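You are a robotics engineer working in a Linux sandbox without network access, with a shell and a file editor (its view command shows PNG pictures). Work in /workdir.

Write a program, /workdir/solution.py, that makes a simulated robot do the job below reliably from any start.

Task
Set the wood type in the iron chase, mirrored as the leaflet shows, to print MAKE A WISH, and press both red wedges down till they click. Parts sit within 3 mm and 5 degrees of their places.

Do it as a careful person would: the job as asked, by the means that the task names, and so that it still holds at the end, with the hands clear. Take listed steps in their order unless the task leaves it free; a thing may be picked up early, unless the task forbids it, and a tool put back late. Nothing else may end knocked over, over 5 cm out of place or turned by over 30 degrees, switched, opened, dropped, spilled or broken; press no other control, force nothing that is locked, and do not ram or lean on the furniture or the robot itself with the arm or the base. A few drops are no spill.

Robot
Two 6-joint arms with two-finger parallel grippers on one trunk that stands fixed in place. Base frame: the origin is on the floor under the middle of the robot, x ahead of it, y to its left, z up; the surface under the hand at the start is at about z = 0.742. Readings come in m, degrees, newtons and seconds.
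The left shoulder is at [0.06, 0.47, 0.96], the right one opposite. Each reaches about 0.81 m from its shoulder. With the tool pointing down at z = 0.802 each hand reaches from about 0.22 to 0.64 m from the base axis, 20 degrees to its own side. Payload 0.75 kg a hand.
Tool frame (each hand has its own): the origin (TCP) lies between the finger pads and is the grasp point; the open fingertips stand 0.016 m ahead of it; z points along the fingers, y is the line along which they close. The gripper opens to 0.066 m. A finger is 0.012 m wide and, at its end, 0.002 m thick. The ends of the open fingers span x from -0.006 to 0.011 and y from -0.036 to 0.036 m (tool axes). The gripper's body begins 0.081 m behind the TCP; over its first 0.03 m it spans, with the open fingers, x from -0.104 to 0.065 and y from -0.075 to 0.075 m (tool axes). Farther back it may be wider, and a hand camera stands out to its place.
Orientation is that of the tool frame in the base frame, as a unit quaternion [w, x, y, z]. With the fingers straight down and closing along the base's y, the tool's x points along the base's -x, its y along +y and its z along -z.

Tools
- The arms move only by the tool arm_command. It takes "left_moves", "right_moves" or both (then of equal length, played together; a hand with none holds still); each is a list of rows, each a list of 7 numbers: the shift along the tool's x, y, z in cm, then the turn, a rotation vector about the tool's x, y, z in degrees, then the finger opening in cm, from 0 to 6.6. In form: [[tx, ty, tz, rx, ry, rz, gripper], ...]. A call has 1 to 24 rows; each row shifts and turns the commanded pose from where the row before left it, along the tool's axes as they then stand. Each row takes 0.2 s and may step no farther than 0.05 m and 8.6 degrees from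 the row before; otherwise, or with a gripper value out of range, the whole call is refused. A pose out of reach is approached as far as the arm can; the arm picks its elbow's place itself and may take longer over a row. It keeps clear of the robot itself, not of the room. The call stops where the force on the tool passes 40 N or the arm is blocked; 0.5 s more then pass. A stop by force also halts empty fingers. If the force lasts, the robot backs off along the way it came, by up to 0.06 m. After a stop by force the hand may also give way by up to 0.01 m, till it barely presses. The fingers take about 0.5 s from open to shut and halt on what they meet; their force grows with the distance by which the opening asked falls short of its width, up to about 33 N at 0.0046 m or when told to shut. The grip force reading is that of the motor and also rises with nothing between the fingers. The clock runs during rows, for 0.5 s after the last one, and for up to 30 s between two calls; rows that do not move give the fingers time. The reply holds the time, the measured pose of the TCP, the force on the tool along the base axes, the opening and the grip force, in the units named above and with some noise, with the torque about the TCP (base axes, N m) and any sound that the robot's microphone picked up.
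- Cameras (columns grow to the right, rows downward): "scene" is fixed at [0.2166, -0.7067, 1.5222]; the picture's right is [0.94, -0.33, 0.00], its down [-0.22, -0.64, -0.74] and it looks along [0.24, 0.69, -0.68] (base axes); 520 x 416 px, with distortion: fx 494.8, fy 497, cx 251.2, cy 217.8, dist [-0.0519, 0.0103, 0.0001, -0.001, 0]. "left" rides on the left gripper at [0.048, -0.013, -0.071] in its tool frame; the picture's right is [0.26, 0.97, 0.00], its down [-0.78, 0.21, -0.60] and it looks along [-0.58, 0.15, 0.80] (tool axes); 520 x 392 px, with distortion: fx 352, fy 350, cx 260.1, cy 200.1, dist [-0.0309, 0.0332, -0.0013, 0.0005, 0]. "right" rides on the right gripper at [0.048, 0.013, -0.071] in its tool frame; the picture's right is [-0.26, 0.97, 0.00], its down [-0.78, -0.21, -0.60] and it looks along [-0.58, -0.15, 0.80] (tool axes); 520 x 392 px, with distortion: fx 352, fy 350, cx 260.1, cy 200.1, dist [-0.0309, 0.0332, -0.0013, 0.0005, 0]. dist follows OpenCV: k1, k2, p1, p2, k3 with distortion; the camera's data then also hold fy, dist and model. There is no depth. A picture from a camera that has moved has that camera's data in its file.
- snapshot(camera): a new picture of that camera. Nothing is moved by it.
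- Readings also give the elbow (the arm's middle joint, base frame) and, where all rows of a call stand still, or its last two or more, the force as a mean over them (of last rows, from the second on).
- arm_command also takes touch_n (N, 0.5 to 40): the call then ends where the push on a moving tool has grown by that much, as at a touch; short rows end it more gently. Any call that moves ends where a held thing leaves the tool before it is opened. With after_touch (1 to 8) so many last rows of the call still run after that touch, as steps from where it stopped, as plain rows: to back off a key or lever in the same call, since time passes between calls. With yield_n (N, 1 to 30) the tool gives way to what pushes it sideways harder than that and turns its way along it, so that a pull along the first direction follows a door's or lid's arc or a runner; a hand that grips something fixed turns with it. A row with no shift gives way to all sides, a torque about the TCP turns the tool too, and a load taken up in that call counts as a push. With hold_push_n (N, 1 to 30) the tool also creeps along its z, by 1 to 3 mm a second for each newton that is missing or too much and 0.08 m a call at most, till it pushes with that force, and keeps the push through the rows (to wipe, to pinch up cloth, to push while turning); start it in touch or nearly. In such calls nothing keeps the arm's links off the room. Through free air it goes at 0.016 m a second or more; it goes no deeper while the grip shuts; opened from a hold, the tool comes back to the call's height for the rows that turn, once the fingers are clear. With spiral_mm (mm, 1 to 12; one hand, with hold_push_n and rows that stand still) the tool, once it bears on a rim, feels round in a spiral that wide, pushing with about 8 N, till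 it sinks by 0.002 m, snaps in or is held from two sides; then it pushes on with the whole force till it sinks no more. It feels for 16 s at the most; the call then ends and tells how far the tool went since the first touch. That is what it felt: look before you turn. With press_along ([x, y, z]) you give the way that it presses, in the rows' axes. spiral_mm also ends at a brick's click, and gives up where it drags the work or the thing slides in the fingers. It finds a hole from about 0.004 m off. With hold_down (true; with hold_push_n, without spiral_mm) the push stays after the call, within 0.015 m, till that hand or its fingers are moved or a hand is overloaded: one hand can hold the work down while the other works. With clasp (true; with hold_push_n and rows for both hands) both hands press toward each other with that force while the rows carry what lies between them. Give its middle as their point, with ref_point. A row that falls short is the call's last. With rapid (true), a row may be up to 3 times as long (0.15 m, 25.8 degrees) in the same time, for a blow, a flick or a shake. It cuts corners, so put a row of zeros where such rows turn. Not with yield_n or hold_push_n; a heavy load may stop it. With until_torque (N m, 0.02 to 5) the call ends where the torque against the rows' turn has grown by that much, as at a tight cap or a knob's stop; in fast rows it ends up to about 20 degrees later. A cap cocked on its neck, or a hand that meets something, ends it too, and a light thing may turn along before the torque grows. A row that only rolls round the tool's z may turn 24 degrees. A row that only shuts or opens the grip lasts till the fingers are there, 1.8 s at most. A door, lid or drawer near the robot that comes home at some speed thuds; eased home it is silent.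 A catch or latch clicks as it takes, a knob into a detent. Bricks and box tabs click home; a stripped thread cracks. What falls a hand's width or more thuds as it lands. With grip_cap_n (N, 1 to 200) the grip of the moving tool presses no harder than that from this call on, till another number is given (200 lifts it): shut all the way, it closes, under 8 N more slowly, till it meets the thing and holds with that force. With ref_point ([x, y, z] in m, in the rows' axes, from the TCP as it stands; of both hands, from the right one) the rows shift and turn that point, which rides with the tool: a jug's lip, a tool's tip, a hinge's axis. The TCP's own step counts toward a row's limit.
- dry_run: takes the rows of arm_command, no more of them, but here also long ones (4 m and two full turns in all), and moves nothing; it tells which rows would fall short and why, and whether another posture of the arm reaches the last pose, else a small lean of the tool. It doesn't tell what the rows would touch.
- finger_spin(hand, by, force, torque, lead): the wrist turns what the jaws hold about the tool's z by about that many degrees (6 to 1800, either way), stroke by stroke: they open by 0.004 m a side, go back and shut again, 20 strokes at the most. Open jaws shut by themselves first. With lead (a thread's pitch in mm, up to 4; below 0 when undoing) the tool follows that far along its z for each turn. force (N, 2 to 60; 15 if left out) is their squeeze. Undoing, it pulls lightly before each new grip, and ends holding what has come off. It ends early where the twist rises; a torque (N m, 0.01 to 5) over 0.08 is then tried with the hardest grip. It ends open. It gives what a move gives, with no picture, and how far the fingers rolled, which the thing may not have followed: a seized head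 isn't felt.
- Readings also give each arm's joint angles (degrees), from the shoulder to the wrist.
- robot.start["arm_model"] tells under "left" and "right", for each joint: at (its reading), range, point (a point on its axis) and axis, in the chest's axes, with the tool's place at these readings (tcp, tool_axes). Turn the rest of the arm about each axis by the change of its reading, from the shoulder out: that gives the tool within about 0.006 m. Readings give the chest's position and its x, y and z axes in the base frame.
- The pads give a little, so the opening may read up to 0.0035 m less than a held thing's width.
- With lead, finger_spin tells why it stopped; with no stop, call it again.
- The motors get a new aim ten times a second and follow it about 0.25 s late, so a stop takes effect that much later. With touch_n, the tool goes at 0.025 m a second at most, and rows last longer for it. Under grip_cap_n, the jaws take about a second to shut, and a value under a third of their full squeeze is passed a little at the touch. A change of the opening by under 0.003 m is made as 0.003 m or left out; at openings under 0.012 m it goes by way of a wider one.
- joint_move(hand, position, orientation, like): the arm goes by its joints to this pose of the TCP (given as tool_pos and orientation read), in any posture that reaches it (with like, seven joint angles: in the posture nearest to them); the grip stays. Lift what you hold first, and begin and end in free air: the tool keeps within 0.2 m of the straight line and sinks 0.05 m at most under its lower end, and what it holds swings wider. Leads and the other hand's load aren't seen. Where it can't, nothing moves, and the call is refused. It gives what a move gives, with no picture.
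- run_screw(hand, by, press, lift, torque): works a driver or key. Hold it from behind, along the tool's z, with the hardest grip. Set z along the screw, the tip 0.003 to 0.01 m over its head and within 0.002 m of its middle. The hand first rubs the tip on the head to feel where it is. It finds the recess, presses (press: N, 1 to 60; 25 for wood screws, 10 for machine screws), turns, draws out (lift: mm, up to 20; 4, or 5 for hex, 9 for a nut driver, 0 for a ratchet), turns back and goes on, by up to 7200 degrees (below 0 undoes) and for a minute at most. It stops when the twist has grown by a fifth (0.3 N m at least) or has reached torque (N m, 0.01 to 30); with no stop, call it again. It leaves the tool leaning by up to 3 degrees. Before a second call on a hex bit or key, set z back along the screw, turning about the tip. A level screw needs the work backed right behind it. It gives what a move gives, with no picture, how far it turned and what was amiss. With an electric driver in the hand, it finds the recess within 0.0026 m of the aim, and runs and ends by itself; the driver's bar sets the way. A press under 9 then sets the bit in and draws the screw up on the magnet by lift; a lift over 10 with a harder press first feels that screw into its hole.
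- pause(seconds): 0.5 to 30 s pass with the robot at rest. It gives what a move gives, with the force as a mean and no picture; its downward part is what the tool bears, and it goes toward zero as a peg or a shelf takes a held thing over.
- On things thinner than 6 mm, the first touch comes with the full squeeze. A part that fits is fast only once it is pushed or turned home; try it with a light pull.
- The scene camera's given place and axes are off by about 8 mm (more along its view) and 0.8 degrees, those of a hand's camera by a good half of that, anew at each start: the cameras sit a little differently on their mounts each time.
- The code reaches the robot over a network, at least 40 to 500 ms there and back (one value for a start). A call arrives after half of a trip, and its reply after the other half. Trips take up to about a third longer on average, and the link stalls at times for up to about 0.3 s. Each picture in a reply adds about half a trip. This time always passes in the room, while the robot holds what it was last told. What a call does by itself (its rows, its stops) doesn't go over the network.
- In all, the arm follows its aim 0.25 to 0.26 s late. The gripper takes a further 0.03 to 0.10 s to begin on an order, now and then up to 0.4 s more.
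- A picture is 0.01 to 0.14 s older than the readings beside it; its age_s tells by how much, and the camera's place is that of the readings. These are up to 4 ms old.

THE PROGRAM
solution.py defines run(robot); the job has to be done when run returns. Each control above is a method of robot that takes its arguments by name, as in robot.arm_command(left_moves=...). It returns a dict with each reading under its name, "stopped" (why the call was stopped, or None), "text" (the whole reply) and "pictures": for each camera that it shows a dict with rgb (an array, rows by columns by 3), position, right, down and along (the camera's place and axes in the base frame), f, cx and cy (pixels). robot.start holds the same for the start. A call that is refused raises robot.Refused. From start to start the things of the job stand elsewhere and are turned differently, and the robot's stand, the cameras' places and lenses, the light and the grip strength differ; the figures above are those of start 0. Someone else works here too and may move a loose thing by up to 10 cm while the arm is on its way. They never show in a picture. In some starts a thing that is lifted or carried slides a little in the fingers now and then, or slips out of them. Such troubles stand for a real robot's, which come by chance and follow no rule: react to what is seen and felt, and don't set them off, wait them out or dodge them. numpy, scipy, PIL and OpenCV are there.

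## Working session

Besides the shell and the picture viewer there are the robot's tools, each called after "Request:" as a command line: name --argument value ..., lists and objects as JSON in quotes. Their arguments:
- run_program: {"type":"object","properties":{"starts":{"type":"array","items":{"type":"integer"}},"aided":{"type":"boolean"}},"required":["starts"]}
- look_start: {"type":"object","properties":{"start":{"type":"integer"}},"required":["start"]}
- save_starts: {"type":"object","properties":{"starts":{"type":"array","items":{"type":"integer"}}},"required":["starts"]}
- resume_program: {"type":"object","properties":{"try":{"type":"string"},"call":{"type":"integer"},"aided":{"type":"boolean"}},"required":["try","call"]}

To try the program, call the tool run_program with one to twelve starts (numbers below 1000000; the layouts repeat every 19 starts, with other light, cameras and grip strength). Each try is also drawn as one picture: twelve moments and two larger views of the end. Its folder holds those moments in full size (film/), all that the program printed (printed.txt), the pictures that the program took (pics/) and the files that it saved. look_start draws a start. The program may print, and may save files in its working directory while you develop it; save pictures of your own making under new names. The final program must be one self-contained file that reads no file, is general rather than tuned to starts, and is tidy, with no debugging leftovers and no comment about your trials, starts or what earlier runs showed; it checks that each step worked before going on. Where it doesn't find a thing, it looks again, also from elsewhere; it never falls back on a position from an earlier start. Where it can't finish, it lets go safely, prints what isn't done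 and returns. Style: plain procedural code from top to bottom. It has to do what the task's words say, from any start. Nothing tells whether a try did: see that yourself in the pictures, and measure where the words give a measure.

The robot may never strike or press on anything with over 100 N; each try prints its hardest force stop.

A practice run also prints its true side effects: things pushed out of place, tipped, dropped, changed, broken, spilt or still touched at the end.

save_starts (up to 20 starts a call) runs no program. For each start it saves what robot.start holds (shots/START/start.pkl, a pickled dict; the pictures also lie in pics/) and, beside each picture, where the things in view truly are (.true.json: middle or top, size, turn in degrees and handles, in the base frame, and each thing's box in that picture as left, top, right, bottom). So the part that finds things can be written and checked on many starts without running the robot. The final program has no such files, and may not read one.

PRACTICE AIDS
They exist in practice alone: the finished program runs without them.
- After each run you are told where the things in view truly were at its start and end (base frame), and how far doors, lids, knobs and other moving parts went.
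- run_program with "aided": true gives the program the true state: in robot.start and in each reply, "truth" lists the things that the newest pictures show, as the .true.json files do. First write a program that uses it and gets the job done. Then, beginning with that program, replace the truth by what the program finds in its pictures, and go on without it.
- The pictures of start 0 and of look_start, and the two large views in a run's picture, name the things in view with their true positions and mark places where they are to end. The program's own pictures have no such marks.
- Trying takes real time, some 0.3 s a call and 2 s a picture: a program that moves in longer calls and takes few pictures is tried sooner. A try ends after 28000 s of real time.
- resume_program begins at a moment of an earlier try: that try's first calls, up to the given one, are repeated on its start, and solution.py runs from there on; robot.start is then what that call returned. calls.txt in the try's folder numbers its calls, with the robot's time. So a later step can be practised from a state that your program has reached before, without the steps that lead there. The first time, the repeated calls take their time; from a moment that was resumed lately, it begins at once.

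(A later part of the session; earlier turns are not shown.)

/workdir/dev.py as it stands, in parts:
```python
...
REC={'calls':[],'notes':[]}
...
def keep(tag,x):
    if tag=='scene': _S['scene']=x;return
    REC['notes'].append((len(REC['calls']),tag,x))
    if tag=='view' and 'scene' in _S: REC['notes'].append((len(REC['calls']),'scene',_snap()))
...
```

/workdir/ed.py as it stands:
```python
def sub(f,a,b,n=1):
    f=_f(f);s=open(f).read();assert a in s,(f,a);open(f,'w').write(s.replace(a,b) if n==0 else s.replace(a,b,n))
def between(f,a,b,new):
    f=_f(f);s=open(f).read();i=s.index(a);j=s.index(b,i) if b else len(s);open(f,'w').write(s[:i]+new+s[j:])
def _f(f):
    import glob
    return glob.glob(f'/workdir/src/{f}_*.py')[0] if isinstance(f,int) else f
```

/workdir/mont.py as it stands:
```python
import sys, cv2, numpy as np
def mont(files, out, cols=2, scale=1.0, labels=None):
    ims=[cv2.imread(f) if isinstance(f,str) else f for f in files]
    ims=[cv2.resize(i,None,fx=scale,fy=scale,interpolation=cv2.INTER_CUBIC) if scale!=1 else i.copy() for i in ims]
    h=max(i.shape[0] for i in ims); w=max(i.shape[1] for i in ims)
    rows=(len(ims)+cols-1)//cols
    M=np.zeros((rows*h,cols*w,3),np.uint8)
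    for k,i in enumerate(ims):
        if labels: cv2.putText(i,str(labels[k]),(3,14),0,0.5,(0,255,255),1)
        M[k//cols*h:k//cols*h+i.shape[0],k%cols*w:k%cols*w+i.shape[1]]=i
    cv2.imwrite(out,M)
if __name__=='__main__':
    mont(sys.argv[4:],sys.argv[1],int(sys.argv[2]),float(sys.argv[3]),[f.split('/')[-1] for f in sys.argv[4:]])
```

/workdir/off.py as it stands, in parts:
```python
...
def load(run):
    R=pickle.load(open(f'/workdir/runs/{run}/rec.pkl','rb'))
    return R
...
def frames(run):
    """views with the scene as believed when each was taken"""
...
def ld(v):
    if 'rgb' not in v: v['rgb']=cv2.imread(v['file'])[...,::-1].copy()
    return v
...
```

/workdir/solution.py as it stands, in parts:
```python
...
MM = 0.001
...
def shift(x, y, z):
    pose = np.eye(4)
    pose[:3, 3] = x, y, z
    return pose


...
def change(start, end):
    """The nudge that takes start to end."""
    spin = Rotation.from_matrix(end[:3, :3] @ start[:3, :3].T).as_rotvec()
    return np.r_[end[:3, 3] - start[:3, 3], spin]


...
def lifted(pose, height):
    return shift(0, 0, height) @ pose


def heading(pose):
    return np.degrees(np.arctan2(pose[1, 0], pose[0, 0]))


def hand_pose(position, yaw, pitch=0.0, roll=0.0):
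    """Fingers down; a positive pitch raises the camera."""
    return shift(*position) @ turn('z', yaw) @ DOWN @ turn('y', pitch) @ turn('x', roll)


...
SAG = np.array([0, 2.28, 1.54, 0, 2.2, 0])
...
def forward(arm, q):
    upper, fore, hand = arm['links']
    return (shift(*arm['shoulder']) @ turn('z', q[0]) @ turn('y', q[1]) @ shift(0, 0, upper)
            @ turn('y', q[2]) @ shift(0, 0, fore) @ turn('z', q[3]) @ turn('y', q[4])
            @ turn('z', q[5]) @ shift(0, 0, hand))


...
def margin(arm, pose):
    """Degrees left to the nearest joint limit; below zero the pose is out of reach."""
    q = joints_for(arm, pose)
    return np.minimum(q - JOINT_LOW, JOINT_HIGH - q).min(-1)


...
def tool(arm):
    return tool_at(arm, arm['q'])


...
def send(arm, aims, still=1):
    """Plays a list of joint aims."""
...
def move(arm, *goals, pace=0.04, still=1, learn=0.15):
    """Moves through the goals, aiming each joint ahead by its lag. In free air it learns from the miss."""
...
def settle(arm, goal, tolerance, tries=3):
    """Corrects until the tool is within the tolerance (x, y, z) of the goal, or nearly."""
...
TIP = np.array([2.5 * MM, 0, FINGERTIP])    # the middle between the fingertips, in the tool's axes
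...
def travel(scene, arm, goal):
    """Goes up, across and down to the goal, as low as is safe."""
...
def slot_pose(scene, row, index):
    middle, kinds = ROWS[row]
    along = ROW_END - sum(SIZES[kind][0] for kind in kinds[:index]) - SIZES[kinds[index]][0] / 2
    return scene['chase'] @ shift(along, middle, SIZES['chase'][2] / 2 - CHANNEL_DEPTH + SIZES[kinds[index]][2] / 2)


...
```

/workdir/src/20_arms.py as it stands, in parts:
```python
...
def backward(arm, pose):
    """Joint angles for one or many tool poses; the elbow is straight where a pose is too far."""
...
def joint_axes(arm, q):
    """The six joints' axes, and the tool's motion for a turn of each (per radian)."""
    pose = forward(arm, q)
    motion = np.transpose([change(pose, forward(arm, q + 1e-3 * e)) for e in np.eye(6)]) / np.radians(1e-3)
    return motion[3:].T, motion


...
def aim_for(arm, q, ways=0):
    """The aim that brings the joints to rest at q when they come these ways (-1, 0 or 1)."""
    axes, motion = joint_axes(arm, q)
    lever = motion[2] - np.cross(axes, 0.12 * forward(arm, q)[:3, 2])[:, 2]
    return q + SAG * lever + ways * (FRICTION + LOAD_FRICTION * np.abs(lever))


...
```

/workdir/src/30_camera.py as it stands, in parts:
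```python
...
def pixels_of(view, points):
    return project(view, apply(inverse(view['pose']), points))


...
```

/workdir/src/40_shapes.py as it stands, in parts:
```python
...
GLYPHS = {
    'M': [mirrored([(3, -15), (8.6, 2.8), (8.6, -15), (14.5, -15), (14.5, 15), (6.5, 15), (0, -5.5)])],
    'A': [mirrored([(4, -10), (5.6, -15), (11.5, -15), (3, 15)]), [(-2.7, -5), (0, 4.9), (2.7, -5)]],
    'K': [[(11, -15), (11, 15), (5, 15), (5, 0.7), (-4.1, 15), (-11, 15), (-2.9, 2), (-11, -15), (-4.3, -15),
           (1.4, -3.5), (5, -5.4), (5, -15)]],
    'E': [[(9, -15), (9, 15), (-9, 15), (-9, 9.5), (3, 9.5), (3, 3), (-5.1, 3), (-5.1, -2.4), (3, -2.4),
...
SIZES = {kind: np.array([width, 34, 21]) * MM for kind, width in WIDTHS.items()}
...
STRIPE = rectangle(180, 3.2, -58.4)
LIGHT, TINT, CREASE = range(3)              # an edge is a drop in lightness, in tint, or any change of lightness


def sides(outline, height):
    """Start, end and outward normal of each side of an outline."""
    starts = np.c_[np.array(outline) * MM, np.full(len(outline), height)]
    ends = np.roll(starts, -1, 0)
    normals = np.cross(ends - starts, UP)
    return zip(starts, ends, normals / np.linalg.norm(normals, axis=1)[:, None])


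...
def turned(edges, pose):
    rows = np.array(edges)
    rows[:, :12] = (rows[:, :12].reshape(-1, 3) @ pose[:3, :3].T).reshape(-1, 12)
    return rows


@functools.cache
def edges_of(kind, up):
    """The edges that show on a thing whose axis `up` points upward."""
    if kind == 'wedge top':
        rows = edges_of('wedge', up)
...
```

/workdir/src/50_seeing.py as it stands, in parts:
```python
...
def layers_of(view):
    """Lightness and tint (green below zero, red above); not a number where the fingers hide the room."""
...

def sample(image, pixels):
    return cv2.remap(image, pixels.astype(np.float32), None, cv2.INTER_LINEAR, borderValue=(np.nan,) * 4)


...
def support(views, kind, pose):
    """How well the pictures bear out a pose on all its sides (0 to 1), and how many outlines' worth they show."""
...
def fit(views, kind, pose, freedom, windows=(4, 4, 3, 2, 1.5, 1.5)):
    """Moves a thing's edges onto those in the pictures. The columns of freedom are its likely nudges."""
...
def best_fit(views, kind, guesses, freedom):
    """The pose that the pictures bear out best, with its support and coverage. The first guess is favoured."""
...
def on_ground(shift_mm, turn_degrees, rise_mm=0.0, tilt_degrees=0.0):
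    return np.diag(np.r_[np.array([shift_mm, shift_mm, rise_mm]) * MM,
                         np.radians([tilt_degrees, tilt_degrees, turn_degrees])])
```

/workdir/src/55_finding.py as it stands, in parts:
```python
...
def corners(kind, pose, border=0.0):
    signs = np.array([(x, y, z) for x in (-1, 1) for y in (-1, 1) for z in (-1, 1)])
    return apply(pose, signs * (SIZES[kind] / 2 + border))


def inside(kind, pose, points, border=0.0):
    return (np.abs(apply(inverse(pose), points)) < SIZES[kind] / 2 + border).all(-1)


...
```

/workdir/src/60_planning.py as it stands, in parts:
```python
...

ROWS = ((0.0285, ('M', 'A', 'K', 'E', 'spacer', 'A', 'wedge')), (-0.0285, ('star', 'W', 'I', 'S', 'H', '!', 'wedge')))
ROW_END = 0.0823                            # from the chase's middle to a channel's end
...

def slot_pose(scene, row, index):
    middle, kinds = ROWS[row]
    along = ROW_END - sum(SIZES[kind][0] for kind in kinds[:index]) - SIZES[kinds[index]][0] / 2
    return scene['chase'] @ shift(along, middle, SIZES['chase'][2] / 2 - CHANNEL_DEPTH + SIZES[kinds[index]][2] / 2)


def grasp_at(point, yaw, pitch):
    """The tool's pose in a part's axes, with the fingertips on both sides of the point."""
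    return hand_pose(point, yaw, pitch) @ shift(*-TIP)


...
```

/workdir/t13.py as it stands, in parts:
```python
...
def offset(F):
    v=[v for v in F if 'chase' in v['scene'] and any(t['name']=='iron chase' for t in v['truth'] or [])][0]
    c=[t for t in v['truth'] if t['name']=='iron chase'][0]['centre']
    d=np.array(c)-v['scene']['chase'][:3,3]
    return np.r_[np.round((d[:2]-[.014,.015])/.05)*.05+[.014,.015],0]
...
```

```bash
cd /workdir && cat > t15.py <<'E'
from off import *
import sys
R=load(sys.argv[1])
for n in range(int(sys.argv[2]),int(sys.argv[3])+1):
    name,k,r=R['calls'][n-1]
    s='right' if 'right_moves' in k or k.get('hand')=='right' else 'left'
    if name!='snapshot':
        rows=np.array(k.get(s+'_moves',[[0]*7]))
        print(n,name[:5],len(rows),rows[:,:6].sum(0).round(2),np.array(r[s+'_tool_pos'])*1000,r[s+'_force'],r[s+'_gripper_width'],r['t'])
    else:
      for t in r.get('truth') or []:
        if any(x in t['name'] for x in sys.argv[4:]): print(n,{k:v for k,v in t.items() if k not in('box','size')})
E
python t15.py 010_start6 316 323 chase 'letter I'; python t15.py 010_start4 133 151 chase 'letter E'; grep -E "^\[(13[3-9]|14.|15[01])\]" runs/010_start4/log.txt;  python t15.py 010_start4 407 420 chase wedge; grep -E "^\[(40[7-9]|41.|420)\]" runs/010_start4/log.txt
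```

```text
316 arm_c 2 [ 0.02 -0.49  1.63  1.23  0.5  -0.38] [397.6 234.7 808.2] [0.8, -0.6, 4.3] 0.0329 637.6
317 {'name': 'iron chase', 'centre': [0.424, 0.235, 0.75], 'yaw': -90.0, 'tilt': 0, 'foot_top_z': [0.742, 0.758]}
318 arm_c 5 [-0.17 -0.08  2.14 -0.09  1.09  0.28] [396.  234.9 787.2] [1.2, -0.7, 4.7] 0.0329 640.1
319 arm_c 6 [-0.13  0.14  1.12 -0.11 -0.3  -0.21] [396.2 234.9 773.5] [-3.2, 2.4, 3.2] 0.0329 642.2
320 arm_c 5 [-0.86 -0.01 -0.14  0.09 -0.07 -0.03] [395.9 230.5 773.5] [-6.5, 7.3, 2.6] 0.0329 644.2
321 arm_c 2 [0. 0. 0. 0. 0. 0.] [394.6 229.6 773.6] [-0.6, -0.1, 1.1] 0.0418 646.0
322 arm_c 5 [ 0.24  0.37 -4.39 -0.64 -0.25  0.25] [394.1 229.8 806.6] [1.0, -1.1, -7.9] 0.0418 648.0
323 {'name': 'iron chase', 'centre': [0.427, 0.234, 0.75], 'yaw': -90.0, 'tilt': 0, 'foot_top_z': [0.742, 0.758]}
133 arm_c 2 [-0.04 -0.4   1.06  0.39  0.16  0.11] [552.1 300.3 812.4] [2.3, -0.5, 3.0] 0.0328 291.4
134 {'name': 'iron chase', 'centre': [0.524, 0.285, 0.75], 'yaw': -90.0, 'tilt': 0, 'foot_top_z': [0.742, 0.758]}
135 arm_c 5 [ 0.12  0.35  1.86 -0.41  0.46  1.39] [553.9 299.2 791.7] [-10.2, 3.6, 2.2] 0.0328 294.4
136 arm_c 2 [ 0.16 -0.27 -0.42  0.3  -0.26 -0.65] [551.5 298.7 790. ] [8.4, -2.6, -2.2] 0.0328 295.8
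137 arm_c 2 [-0.27  0.74 -1.1  -1.51 -0.39  0.15] [552.  298.7 792. ] [1.5, -0.1, -6.0] 0.0328 297.2
138 arm_c 2 [ 0.34 -0.62  1.62  1.56  0.45 -0.17] [553.2 298.6 791.7] [-8.8, 2.0, 1.2] 0.0328 298.6
139 arm_c 6 [ 0.15 -0.3   1.44  0.33  0.32  0.28] [553.7 298.4 787.6] [-9.7, 2.4, 14.7] 0.0328 300.8
140 arm_c 13 [-0.5   0.79 -1.75 -1.88 -0.54  0.32] [555.7 297.2 788.9] [-8.8, 2.7, -1.2] 0.0328 304.4
141 arm_c 4 [-0.09  0.16 -2.52  0.03 -0.28 -0.12] [554.5 299.  803.2] [2.4, -0.4, -5.6] 0.0328 306.2
142 {'name': 'iron chase', 'centre': [0.526, 0.284, 0.75], 'yaw': -90.0, 'tilt': 0, 'foot_top_z': [0.742, 0.758]}
143 arm_c 4 [ 0.55 -0.81  2.92  2.14 -0.78 -0.57] [554.3 297.6 792.1] [-1.5, 0.6, 2.7] 0.0328 309.0
144 arm_c 2 [-0.25  0.46 -1.43 -1.55 -0.44 -0.03] [554.5 298.1 792.1] [7.8, -2.7, -4.5] 0.0328 310.4
145 arm_c 2 [ 0.02 -0.03  0.01 -0.    0.    0.18] [554.5 298.1 792.4] [6.4, -2.9, -4.8] 0.0328 311.8
146 arm_c 2 [ 0.03 -0.03  0.02  0.    0.   -0.  ] [554.6 298.3 792.5] [6.1, -2.4, -4.3] 0.0328 313.2
147 arm_c 6 [ 0.48 -0.58  2.67  1.53  0.51 -0.27] [555.6 301.1 780.2] [3.2, -1.8, 4.0] 0.0328 315.4
148 arm_c 6 [-1.07  0.25 -0.2  -0.23 -0.2  -0.  ] [555.5 296.6 780.3] [-10.5, 5.0, 2.3] 0.0328 317.6
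149 arm_c 2 [0. 0. 0. 0. 0. 0.] [554.  291.7 780.1] [-7.4, 1.9, 2.6] 0.0418 319.1
150 arm_c 5 [-0.62  0.71 -5.05 -1.62 -0.28  0.72] [552.9 292.  814.6] [1.8, -0.4, -6.6] 0.0418 321.1
151 {'name': 'iron chase', 'centre': [0.526, 0.284, 0.75], 'yaw': -90.0, 'tilt': 0, 'foot_top_z': [0.742, 0.758]}
[134]   load 0.43 0.67 [ 0.5  0.1 -1.2 -0.3 -0.3 -1. ]
[135]     settle [-1.  -0.2 -0.2] [-0.3  0.3  0.3]
[136]     settle [1.5 0.3 1.5] [-0.1 -0.2  0.1]
[137]     settle [ 1.   0.3 -0.5] [-0.1 -0.2  0.1]
[139]   down [ 0.6 -0.7 11.5] [-0.1 -0.2 -0.2] spare 2.6
[140]   wiggled [ 2.7 -2.  12.7]
[142]   load 0.47 0.67 [ 0.5  0.1 -0.3 -0.5  1.4  0.2]
[143]     settle [-0.8  1.5 -0.4] [-0.2  0.   0.4]
[144]     settle [-1.   1.  -0.4] [-0.1  0.   0.1]
[145]     settle [-1.   1.  -0.6] [-0.1  0.   0.1]
[147]   down [1.9 1.6 3.9] [ 0.  -0.3 -0. ] spare 3.1
[148]   slid [1.9 1.3 4. ]
[151]   in slot E 0.78 [ 1.6  0.7  1.  -0.5  0.3 -0.7]
[151] STEP spacer right  4.1 0 [ 464.  -175.9  762.5] -> [339.8 -68.8 752.5]
407 arm_c 12 [ -8.06   3.89  -0.44   0.86   1.18 -83.84] [554.8 364.1 822.7] [-11.0, 2.4, 0.9] 0.0318 882.5
408 {'name': 'red wedge', 'centre': [0.553, 0.359, 0.797], 'yaw': 91.0, 'tilt': 0, 'foot_top_z': [0.782, 0.812]}
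408 {'name': 'red wedge', 'centre': [0.533, -0.197, 0.75], 'yaw': 89.0, 'tilt': 90, 'foot_top_z': [0.742, 0.758]}
408 {'name': 'iron chase', 'centre': [0.526, 0.284, 0.75], 'yaw': -90.0, 'tilt': 0, 'foot_top_z': [0.742, 0.758]}
409 arm_c 5 [-0.23  0.62  2.38 -1.07 -3.05 -0.06] [552.6 365.2 800.4] [-3.7, 1.3, 3.4] 0.0318 885.3
410 arm_c 2 [ 0.26 -0.53 -1.38  1.55  0.55  0.22] [553.2 364.3 801.1] [4.0, -1.8, -4.2] 0.0318 886.7
411 arm_c 6 [-0.52  0.58  2.76 -1.52 -0.52 -0.23] [554.3 363.7 796.7] [-4.7, 2.8, 16.9] 0.0318 888.8
412 arm_c 13 [ 0.45 -0.8  -1.62  1.85  0.31  0.39] [558.4 363.4 797.8] [-7.5, 1.3, -0.3] 0.0322 892.4
413 arm_c 5 [ 0.11  0.26 -2.38 -0.69  0.21 -0.19] [553.3 363.8 813.1] [13.5, -1.1, -5.0] 0.0322 894.4
414 {'name': 'red wedge', 'centre': [0.551, 0.361, 0.789], 'yaw': 90.0, 'tilt': 5, 'foot_top_z': [0.772, 0.805]}
414 {'name': 'red wedge', 'centre': [0.533, -0.197, 0.75], 'yaw': 89.0, 'tilt': 90, 'foot_top_z': [0.742, 0.758]}
414 {'name': 'iron chase', 'centre': [0.526, 0.284, 0.75], 'yaw': -90.0, 'tilt': 0, 'foot_top_z': [0.742, 0.758]}
415 arm_c 4 [-0.28  0.49  2.67 -0.48 -1.19 -1.55] [553.7 364.4 800. ] [3.1, -0.2, 3.1] 0.032 897.0
416 arm_c 6 [-0.21  0.07  1.42  0.01  0.17 -0.12] [554.3 364.2 795.8] [-5.5, 2.7, 19.6] 0.032 899.2
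417 arm_c 13 [ 0.46 -0.81 -1.61  1.84  0.37  0.37] [556.3 362.1 788.5] [0.9, 0.1, -5.4] 0.0322 902.8
418 arm_c 2 [0. 0. 0. 0. 0. 0.] [556.2 362.5 788.9] [3.8, -0.6, -4.9] 0.0412 904.4
419 arm_c 5 [ 0.5  -0.53 -3.78  0.19 -0.06  0.18] [556.1 362.5 823.4] [1.1, -0.2, -5.8] 0.0412 906.4
420 {'name': 'red wedge', 'centre': [0.555, 0.358, 0.762], 'yaw': 90.0, 'tilt': 0, 'foot_top_z': [0.747, 0.777]}
420 {'name': 'red wedge', 'centre': [0.533, -0.197, 0.75], 'yaw': 89.0, 'tilt': 90, 'foot_top_z': [0.742, 0.758]}
420 {'name': 'iron chase', 'centre': [0.526, 0.284, 0.75], 'yaw': -90.0, 'tilt': 0, 'foot_top_z': [0.742, 0.758]}
[408]   load 0.6 1.12 [ 0.7 -0.6  0.7  0.3  2.8  0.4]
[409]     settle [ 1.1 -1.   1.3] [-0.2 -0.4 -0.1]
[410]     settle [ 0.6 -0.   0.7] [ 0.  -0.4 -0.2]
[411]   down [ 0.5 -0.7 10.4] [-0.   0.  -0.2] spare 1.0
[412]   wiggled [ 4.6 -1.2 11.4]
[414]   load 0.53 1.24 [ 0.1  0.3 -1.2 -0.8  0.6  1.4]
[415]     settle [-0.2 -0.2  0.5] [-0.2 -0.   0. ]
[416]   down [ 0.7 -0.1 10.7] [ 0.1 -0.2 -0.5] spare 1.0
[417]   wiggled [ 2.6 -2.4  3.4]
[420]   in slot wedge top 0.66 [ 2.  -1.2  2.8  0.8  0.5  0.2]
```

```bash
cd /workdir && cat > t16.py <<'E'
from off import *
import sys
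np.set_printoptions(precision=3,suppress=True,linewidth=170)
for run in sys.argv[1:]:
    R=load(run);F=frames(run);X=[];Y=[];L=[]
    for v in F:
        if v['side']!='left': continue
        a=v['scene']['arms']['left']
        if a['aim'] is None: continue
        r=R['calls'][v['n']-2][2]
        if 'left_force' not in r: continue
        w=np.r_[r.get('left_mean force',r['left_force']),r['left_ft_torque']]
        axes,motion=joint_axes(a,a['q'])
        X.append(backward(a,a['aim'])-a['q']);Y.append(-motion.T@w);L.append(aim_for(a,a['q'])-a['q'])
    X,Y,L=map(np.array,(X,Y,L));X=(X+180)%360-180
    out=[]
    for j in range(6):
        A=np.c_[X[:,j],L[:,j],np.ones(len(X))];c=np.linalg.lstsq(A,Y[:,j],rcond=None)[0]
        out.append(f'{c[0]:.2f}/{c[1]:.2f}/{np.std(Y[:,j]-A@c):.2f}')
    print(run,len(X),*out)
E
python t16.py 010_start{0,1,2,3,4,6,8,13}
```

```text
010_start0 64 0.16/0.00/0.68 0.83/0.12/1.07 2.01/1.51/1.91 0.25/0.00/0.17 -0.82/4.65/1.66 0.02/0.00/0.05
010_start1 63 1.71/0.00/0.73 0.84/3.64/0.98 4.67/-1.06/1.69 0.05/0.00/0.19 -2.07/2.10/1.94 0.06/0.00/0.05
010_start2 72 0.20/0.00/0.63 0.96/2.54/1.03 2.01/22.58/2.15 0.14/0.00/0.18 -0.33/2.86/1.97 -0.00/0.00/0.04
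010_start3 57 1.21/0.00/0.65 0.72/3.40/0.89 3.72/16.16/1.87 0.01/0.00/0.15 -1.65/23.05/1.95 0.02/0.00/0.04
010_start4 83 1.12/0.00/0.83 0.71/0.86/1.05 3.12/0.90/2.11 0.17/0.00/0.22 -0.37/0.97/2.03 0.04/0.00/0.05
010_start6 84 0.18/0.00/0.84 0.74/1.24/1.06 1.51/4.55/2.37 0.25/0.00/0.19 -0.27/11.94/2.01 0.02/0.00/0.04
010_start8 63 0.75/0.00/0.69 1.07/4.10/1.37 3.78/13.17/1.92 0.12/0.00/0.23 -1.14/13.97/2.11 0.01/0.00/0.04
010_start13 57 0.37/0.00/0.84 0.90/2.77/1.36 4.20/6.33/1.90 0.32/0.00/0.22 -0.64/20.33/2.15 0.02/0.00/0.04
```

```bash
cd /workdir && cat > t16.py <<'E'
from off import *
import sys
np.set_printoptions(precision=2,suppress=True,linewidth=170)
XX=[];FF=[];JJ=[];LL=[]
for run in sys.argv[1:]:
    R=load(run);F=frames(run)
    for v in F:
        if v['side']!='left': continue
        a=v['scene']['arms']['left']
        if a['aim'] is None: continue
        r=R['calls'][v['n']-2][2]
        if 'left_force' not in r: continue
        w=np.r_[r.get('left_mean force',r['left_force']),r['left_ft_torque']]
        axes,motion=joint_axes(a,a['q'])
        XX.append((backward(a,a['aim'])-a['q']+180)%360-180);FF.append(w);JJ.append(motion);LL.append(aim_for(a,a['q'])-a['q'])
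X,W,J,L=map(np.array,(XX,FF,JJ,LL))
print(len(X),X.std(0),(X-L).std(0))
# model: F = -pinv(Jp^T) K dq with a subset of joints
for name,cols in (('3',[0,1,2]),('all',[0,1,2,3,4,5])):
    P=np.array([np.linalg.pinv(j[:3,cols].T) for j in J])
    A=np.concatenate([-P*(X-L)[:,None,cols],-P*L[:,None,cols]],2).reshape(-1,2*len(cols))
    c=np.linalg.lstsq(A,W[:,:3].ravel(),rcond=None)[0];print(name,c,(W[:,:3].ravel()-A@c).std(),W[:,:3].std())
for lam in (0,0.02,0.05,0.1,0.2,0.4):
    P=np.array([np.linalg.solve(j@j.T+lam**2*np.diag([0,0,0,1,1,1]),j) for j in J])
    A=np.concatenate([-P*(X-L)[:,None,:],-P*L[:,None,:]],2)[:,:3].reshape(-1,12)
    c=np.linalg.lstsq(A,W[:,:3].ravel(),rcond=None)[0];print(lam,c,(W[:,:3].ravel()-A@c).std())
E
python t16.py 010_start{0,1,2,3,4,6,8,13}
```

```text
543 [0.15 0.81 0.56 0.28 0.35 0.36] [0.15 0.85 0.56 0.28 0.34 0.36]
3 [0.58 2.45 0.8  0.   1.05 2.64] 4.46765242224467 6.899478858656436
all [ 0.88  2.81  6.14  2.12  5.81 -0.    0.    0.8   2.34  0.   -3.58  0.  ] 4.326496356896066 6.899478858656436
0 [ 1.2   2.46  0.47  1.35 -1.26 -0.75  0.    0.64  1.4   0.    4.15  0.  ] 3.767420051245979
0.02 [ 1.2   2.46  0.47  1.35 -1.26 -0.75  0.    0.64  1.4   0.    4.16  0.  ] 3.7667250218483845
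0.05 [ 1.2   2.48  0.47  1.37 -1.24 -0.75  0.    0.65  1.41  0.    4.25  0.  ] 3.763475157719598
0.1 [ 1.19  2.54  0.48  1.42 -1.17 -0.74 -0.    0.65  1.46  0.    4.46  0.  ] 3.7564929083619054
0.2 [ 1.13  2.72  0.52  1.5  -0.79 -0.69  0.    0.66  1.59  0.    4.39  0.  ] 3.7682459221191564
0.4 [ 0.85  3.09  0.8   0.97  1.23 -0.44 -0.    0.67  1.84  0.   -1.81  0.  ] 3.8861117048945757
```

```bash
cd /workdir && sed -n 533,540p runs/010_start6/calls.txt | cut -c1-150; cat > resume.py <<'E'

def restore(robot,run,n):
    R=_pickle.load(open(f'/workdir/runs/{run}/rec.pkl','rb'))
    sc=[x for m,t,x in R['notes'] if t=='scene' and m<=n][-1]
    for a in sc['arms'].values(): a.update(robot=robot,heard='',sightings=[0]*9)
    keep('scene',sc)
    return sc
E
cat > e1.py <<'E'

def _run(robot):
    scene=restore(robot,'010_start6',536);arm=scene['arms']['left']
    place=slot_pose(scene,1,6)[:3,3]+np.array([2.7,-1.1,16])*MM
    goal=hand_pose(place,heading(scene['chase'])+180,0)@shift(*-TIP)
    if margin(arm,goal)<3: goal=hand_pose(place,heading(scene['chase']),0)@shift(*-TIP)
    arm['opening']=4*MM
    last={}
    orig=robot.arm_command
    def show(tag):
        r=REC['calls'][-1][2];print(tag,change(goal,tool(arm))[:3]*1000,np.degrees(change(goal,tool(arm))[3:]),r.get('left_mean force',r['left_force']),'SNAP'*('snap' in r['text']))
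    travel(scene,arm,lifted(goal,8*MM))
    settle(arm,lifted(goal,8*MM),np.array([2,1.2,3])*MM)
    for mode,steps in (('sag',(0.5,1,1.5,2)),('nowrist',(0.5,1,1.5,2)),('sag',(1,2,2.5,3,3.5,4,4.5,5,6))):
        move(arm,goal,pace=0.004,learn=0);show('touch')
        q=arm['q'].copy();base=backward(arm,shift(*-arm['drift'])@arm['aim'])
        lever=joint_axes(arm,q)[1][2]
        for s in steps:
            d=-SAG*lever*s*np.array([1,1,1,1,mode=='sag',1])
            a0=arm['aim'].copy()
            try: send(arm,[base+d],still=4)
            except Trouble as t: show(str(t));break
            show(f'{mode} {s} {change(forward(arm,base),forward(arm,base+d))[:3]*1000}')
            if REC['calls'][-1][2]['left_force'][2]>35: break
        move(arm,lifted(goal,8*MM),pace=0.004,learn=0);show('off')
E
cat src/*.py dev.py resume.py e1.py > solution.py
```

```text
533 1092.9 s arm_command
534 1094.7 s arm_command
535 1096.6 s arm_command
536 1097.0 s snapshot
537 1098.4 s arm_command
538 1099.7 s arm_command
539 1100.9 s arm_command
540 1102.6 s arm_command
```

Request:
resume_program --try "010_start6" --call 536 --aided true

```text
start 6: the program ran to its end; ended at 1140 s after 22 calls; force stops 0; side effects: none; picture: runs/011_start6/film.png
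truly, at the start (base frame, m): letter m block middle [0.469, -0.096, 0.764], turned -85.0 degrees; letter a block middle [0.404, 0.059, 0.764], turned 91.0 degrees; letter k block middle [0.369, -0.259, 0.754], turned -68.0 degrees; letter e block middle [0.392, -0.064, 0.764], turned -15.0 degrees; blank spacer block middle [0.336, -0.159, 0.763], turned 168.0 degrees; letter a block middle [0.469, -0.158, 0.764], turned -85.0 degrees; star block middle [0.273, -0.086, 0.754], turned -153.0 degrees; letter w block middle [0.25, -0.166, 0.754], turned -155.0 degrees; letter i block middle [0.435, -0.259, 0.754], turned -26.0 degrees; letter s block middle [0.469, 0.028, 0.764], turned -91.0 degrees; letter h block middle [0.331, 0.05, 0.764], turned 169.0 degrees; exclamation mark block middle [0.469, -0.034, 0.764], turned 92.0 degrees; red wedge middle [0.327, -0.048, 0.76], turned 36.0 degrees; red wedge middle [0.316, -0.254, 0.75], turned -175.0 degrees; type tray middle [0.404, -0.065, 0.75], turned -90.0 degrees; iron chase middle [0.424, 0.235, 0.75], turned -90.0 degrees
truly, at the end (base frame, m): letter m block middle [0.455, 0.168, 0.758], turned -90.0 degrees; letter a block middle [0.455, 0.198, 0.758], turned -90.0 degrees; letter k block middle [0.455, 0.225, 0.758], turned -90.0 degrees; letter e block middle [0.455, 0.249, 0.758], turned -90.0 degrees; blank spacer block middle [0.455, 0.266, 0.757], turned 90.0 degrees; letter a block middle [0.455, 0.286, 0.758], turned -90.0 degrees; star block middle [0.399, 0.169, 0.758], turned -90.0 degrees; letter w block middle [0.398, 0.206, 0.758], turned -90.0 degrees; letter i block middle [0.398, 0.23, 0.758], turned -90.0 degrees; letter s block middle [0.398, 0.248, 0.758], turned -90.0 degrees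; letter h block middle [0.398, 0.273, 0.758], turned -90.0 degrees; exclamation mark block middle [0.398, 0.292, 0.758], turned -90.0 degrees; red wedge middle [0.455, 0.309, 0.761], turned 90.0 degrees; red wedge middle [0.398, 0.308, 0.761], turned 90.0 degrees; iron chase middle [0.427, 0.234, 0.75], turned -90.0 degrees; folded blue t-shirt middle [0.369, 0.52, 0.773], turned -89.0 degrees
touch [ 0.7 -0.7  0.8] [-0.1 -0.2 -0. ] [1.7, -1.1, 5.5] 
sag 0.5 [-2.2  1.1 -3.4] [ 0.7 -0.6  0.6] [-0.4 -0.2 -0.2] [1.29, -0.8, 11.42] 
sag 1 [-4.4  2.2 -6.7] [ 0.7 -0.4  0.4] [-0.4 -0.2  0.2] [-0.25, -0.51, 15.19] 
sag 1.5 [ -6.6   3.3 -10. ] [0.4 0.2 0.2] [-0.3 -0.1  0.2] [-0.88, 0.05, 18.33] 
sag 2 [ -8.8   4.4 -13.3] [ 0.7 -0.1 -0.9] [-0.3 -0.2  0.2] [1.6, -0.77, 24.29] SNAP
off [ 0.7 -0.1  7.6] [ 0.  -0.1  0.2] [2.2, -0.8, -6.9] 
touch [ 0.6 -0.7  0.2] [-0.1 -0.1  0.1] [1.2, -1.2, 4.1] 
nowrist 0.5 [-2.2  1.1 -3.4] [ 0.1 -0.3 -0.5] [-0.1 -0.   0.1] [1.17, -0.68, 7.78] 
nowrist 1 [-4.3  2.2 -6.7] [ 0.1 -0.2 -0.6] [-0.1 -0.1  0. ] [0.34, -0.14, 11.97] 
nowrist 1.5 [ -6.5   3.3 -10. ] [ 0.2 -0.2 -0.6] [-0.3 -0.   0.1] [-0.41, 0.34, 17.15] 
nowrist 2 [ -8.8   4.4 -13.3] [ 0.3 -0.1 -0.7] [-0.3 -0.   0. ] [1.71, -0.64, 24.51] 
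off [-0.7  0.4  7.6] [ 0.  -0.1  0.1] [1.7, -1.0, -6.3] 
touch [0.1 0.1 2.1] [ 0.  -0.2 -0.1] [-4.5, 2.5, 2.6] 
sag 1 [-4.3  2.1 -6.8] [-0.4 -0.2 -0.6] [-0.2  0.1 -0.1] [-2.43, 1.52, 11.89] 
sag 2 [ -8.7   4.3 -13.4] [-0.3 -0.1 -0.8] [-0.1  0.1 -0.1] [-1.94, 0.84, 20.85] 
sag 2.5 [-11.    5.5 -16.7] [-0.2 -0.1 -0.8] [-0.1  0.1 -0. ] [-2.6, 1.97, 27.72] 
sag 3 [-13.3   6.6 -19.9] [-0.2 -0.1 -0.9] [-0.1  0.1 -0. ] [-0.9, 0.69, 31.67] 
sag 3.5 [-15.6   7.7 -23.2] [-0.1 -0.  -1. ] [-0.1  0.   0. ] [-1.08, 0.5, 37.22] 
off [-1.1  2.1  7. ] [ 0.2  0.1 -0. ] [1.5, -0.4, -7.0]
```

```bash
cd /workdir && ls src runs/011_start6 && cat build.sh && cp -r src src_010 && cat runs/011_start6/printed.txt | tail -5
```

```text
runs/011_start6:
calls.txt
film
film.png
log.txt
pics
printed.txt
rec.pkl
solution.py

src:
10_geometry.py
20_arms.py
30_camera.py
40_shapes.py
50_seeing.py
55_finding.py
60_planning.py
70_looking.py
80_handling.py
90_main.py
#!/bin/bash
cd /workdir; cat src/*.py $1 dev.py > solution.py; python3 -m py_compile solution.py && echo built
sag 2 [ -8.7   4.3 -13.4] [-0.3 -0.1 -0.8] [-0.1  0.1 -0.1] [-1.94, 0.84, 20.85] 
sag 2.5 [-11.    5.5 -16.7] [-0.2 -0.1 -0.8] [-0.1  0.1 -0. ] [-2.6, 1.97, 27.72] 
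sag 3 [-13.3   6.6 -19.9] [-0.2 -0.1 -0.9] [-0.1  0.1 -0. ] [-0.9, 0.69, 31.67] 
sag 3.5 [-15.6   7.7 -23.2] [-0.1 -0.  -1. ] [-0.1  0.   0. ] [-1.08, 0.5, 37.22] 
off [-1.1  2.1  7. ] [ 0.2  0.1 -0. ] [1.5, -0.4, -7.0] 
```

```bash
cd /workdir && python - <<'E'
from ed import *
# slots and forme
sub(40,"""LIGHT, TINT, CREASE = range(3) ""","""LIGHT, TINT, CREASE = range(3) """)
sub(40,"""def sides(outline, height):""","""ROWS = {0.0285: ('M', 'A', 'K', 'E', 'spacer', 'A', 'wedge'), -0.0285: ('star', 'W', 'I', 'S', 'H', '!', 'wedge')}
ROW_END = 0.0823                            # from the chase's middle to a channel's end
CHANNEL = np.array([164.8, 34.6, 12]) * MM


def slot_in_chase(middle, index):
    \"\"\"What goes to this place of a row, and its pose in the chase's axes.\"\"\"
    kinds = ROWS[middle]
    width, _, height = SIZES[kinds[index]]
    along = ROW_END - sum(SIZES[kind][0] for kind in kinds[:index]) - width / 2
    return kinds[index], shift(along, middle, SIZES['chase'][2] / 2 - CHANNEL[2] + height / 2)


SLOTS = [slot_in_chase(middle, index) for middle in ROWS for index in range(6)]
SLOTS += [slot_in_chase(middle, 6) for middle in ROWS]
TYPE_SLOTS, WEDGE_SLOTS = range(12), range(12, 14)


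def sides(outline, height):""")
sub(40,"""@functools.cache
def edges_of(kind, up):
    \"\"\"The edges that show on a thing whose axis `up` points upward.\"\"\"
""","""def placed(edges, pose):
    rows = turned(edges, pose)
    rows[:, :3] += pose[:3, 3]
    return rows


@functools.cache
def edges_of(kind, up):
    \"\"\"The edges that show on a thing whose axis `up` points upward. A tuple of slots is the chase with their type.\"\"\"
    if isinstance(kind, tuple):
        return np.concatenate([edges_of('chase', up)] + [placed(edges_of(SLOTS[slot][0], up), SLOTS[slot][1])
                                                         for slot in kind if SLOTS[slot][0] in GLYPHS])
""")
between(60,"ROWS = ((","NEVER = ","")
between(60,"def slot_pose(","def grasp_at","""def slot_pose(scene, slot):
    return scene['chase'] @ SLOTS[slot][1]


""")
sub(50,"def sample(image, pixels):",'''def past(view, kind, pose):
    """The picture without what this thing hides."""
    layers = layers_of(view).copy()
    pixels = pixels_of(view, corners(kind, pose, 2.5 * MM)).astype(np.int32)
    cv2.fillConvexPoly(layers, cv2.convexHull(pixels), (np.nan, np.nan))
    return dict(view, layers=layers)


def sample(image, pixels):''')
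E
cat > t14.py <<'E'
from off import *
from t13 import offset
import sys
np.set_printoptions(precision=1,suppress=True,linewidth=170)
def one(run):
    F=frames(run);off=offset(F);out=['== '+run]
    ch=None;E=[]
    for v in F:
        sc=v['scene']
        if 'chase' not in sc or v['side']!='left': continue
        if ch is None: ch=c0=sc['chase']
        a=sc['arms']['left']
        if not inside('chase',c0,v['tool'][None,:3,3],np.array([.01,.01,1]))[0]: continue
        ld(v);w=past(v,a['load']['kind'],v['tool']@a['load']['pose']) if a['load'] else v
        kind=tuple(range(len(sc['set'])))
        p,s,cov=best_fit([w],kind,[ch],on_ground(1.5,0.5));ch=p
        wrong=[support([w],kind,fit([w],kind,shift(*d,0)@p,on_ground(1.5,.5),(9,7,5,3,2,1.5,1.5))) for d in ((.02,0),(0,.03),(-.03,.02))]
        q=lambda s,c:s*max(1,.6/max(c,.01))
        T=[t for t in v['truth'] if t['name']=='iron chase']
        e=(p[:3,3]+off-np.array(T[0]['centre']))[:2]*1000 if T else np.zeros(2)
        E.append([*e,q(s,cov),cov,max(q(*x) for x in wrong)])
        out.append(f"{v['n']} {'L' if a['load'] else ' '} {len(kind)} q {q(s,cov):.2f} cov {cov:.2f} err {e} {heading(p)+90:.2f} wrong {E[-1][-1]:.2f}")
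    E=np.array(E)
    return (out if len(sys.argv)<3 else out[:1])+[f'mean {E[:,:2].mean(0)} sd {E[:,:2].std(0)} max {np.abs(E[:,:2]-E[:,:2].mean(0)).max(0)} q min {E[:,2].min():.2f} cov min {E[:,3].min():.2f} wrong max {E[:,4].max():.2f}']
if __name__=='__main__':
    from multiprocessing import Pool
    for o in Pool(8).map(one,sys.argv[1:]): print('\n'.join(o))
E
nproc; export OMP_NUM_THREADS=1; python t14.py 010_start6;  python t14.py 010_start{0,1,2,3,4,8,13}
```

```text
2
== 010_start6
81 L 0 q 0.72 cov 0.51 err [-0.6  0.8] 0.28 wrong 0.30
89   0 q 0.61 cov 0.83 err [-0.5  1.1] 0.09 wrong 0.28
99 L 1 q 0.52 cov 0.19 err [ 0.  -0.3] -0.00 wrong 0.73
108   1 q 0.46 cov 0.66 err [ 0.2 -0.3] 0.14 wrong 0.30
135 L 2 q 0.73 cov 0.36 err [-0.2  0.3] -0.08 wrong 0.27
141   2 q 0.69 cov 0.49 err [-0.4  0.1] 0.15 wrong 0.26
156 L 3 q 0.61 cov 0.41 err [0.2 0.6] -0.35 wrong 0.25
163   3 q 0.58 cov 0.48 err [0. 0.] -0.40 wrong 0.24
190 L 4 q 0.67 cov 0.28 err [-0.1  0.4] 0.13 wrong 0.33
196   4 q 0.64 cov 0.34 err [-0.1  0.4] 0.13 wrong 0.25
221 L 5 q 0.63 cov 0.13 err [ 0.2 -0.3] 0.52 wrong 0.23
227   5 q 0.65 cov 0.21 err [-0.1  0.1] 0.46 wrong 0.33
252 L 6 q 0.61 cov 0.39 err [ 1.  -0.3] -0.17 wrong 0.25
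259   6 q 0.64 cov 0.40 err [ 0.7 -0.2] -0.21 wrong 0.23
285 L 7 q 0.72 cov 0.26 err [0.2 0.2] 0.03 wrong 0.32
292   7 q 0.69 cov 0.39 err [-0.5  0.3] 0.15 wrong 0.26
317 L 8 q 0.55 cov 0.40 err [ 1.  -0.4] 0.03 wrong 0.18
323   8 q 0.56 cov 0.57 err [ 0.1 -0.2] 0.15 wrong 0.20
335 L 9 q 0.56 cov 0.31 err [-0.2  0.4] -0.26 wrong 0.29
342   9 q 0.63 cov 0.36 err [-0.6  0.2] 0.04 wrong 0.30
356 L 10 q 0.57 cov 0.44 err [ 0.4 -0.2] 0.15 wrong 0.24
363   10 q 0.55 cov 0.71 err [ 0.1 -0.1] 0.13 wrong 0.23
392 L 11 q 0.51 cov 0.52 err [ 0.1 -0.1] 0.13 wrong 0.24
400   11 q 0.50 cov 0.79 err [-0.2 -0.3] 0.09 wrong 0.23
465 L 12 q 0.60 cov 0.24 err [ 0.1 -0.6] 0.09 wrong 0.26
470   12 q 0.58 cov 0.50 err [-0.3 -0.2] 0.05 wrong 0.24
531 L 13 q 0.54 cov 0.48 err [ 0.1 -0.6] 0.04 wrong 0.24
536   13 q 0.52 cov 0.82 err [ 0.1 -0.6] 0.04 wrong 0.21
551   14 q 0.67 cov 0.39 err [-0.5  0.3] 0.05 wrong 0.23
557   14 q 0.46 cov 0.98 err [-0.5  0.3] 0.05 wrong 0.20
590   14 q 0.62 cov 0.73 err [-0.2  0.3] 0.12 wrong 0.24
602   14 q 0.57 cov 1.01 err [-0.3  0.1] 0.13 wrong 0.24
606   14 q 0.58 cov 0.88 err [-0.2  0.2] 0.11 wrong 0.24
642   14 q 0.62 cov 0.74 err [0.1 0.3] 0.12 wrong 0.24
654   14 q 0.57 cov 1.01 err [-0.  0.] 0.17 wrong 0.24
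658   14 q 0.58 cov 0.88 err [-0.1  0.1] 0.14 wrong 0.24
mean [-0.  0.] sd [0.4 0.4] max [1.1 1.1] q min 0.46 cov min 0.13 wrong max 0.73
== 010_start0
mean [ 0.1 -0.3] sd [0.3 0.6] max [0.7 1.5] q min 0.46 cov min 0.18 wrong max 0.59
== 010_start1
mean [-0.2 -0.1] sd [0.5 0.3] max [0.9 1.2] q min 0.50 cov min 0.16 wrong max 0.38
== 010_start2
mean [-0.4 -0.6] sd [0.3 0.6] max [0.6 1.2] q min 0.43 cov min 0.09 wrong max 0.76
== 010_start3
mean [-0.1 -0.1] sd [0.4 0.3] max [0.8 1.1] q min 0.50 cov min 0.02 wrong max 0.36
== 010_start4
mean [-0.7  0.3] sd [0.4 0.7] max [1.2 1.7] q min 0.43 cov min 0.05 wrong max 0.77
== 010_start8
mean [ 0.2 -0.2] sd [0.4 0.3] max [0.7 0.7] q min 0.49 cov min 0.13 wrong max 0.50
== 010_start13
mean [-0.1  0.5] sd [0.2 0.4] max [0.6 1. ] q min 0.39 cov min 0.07 wrong max 0.77
```

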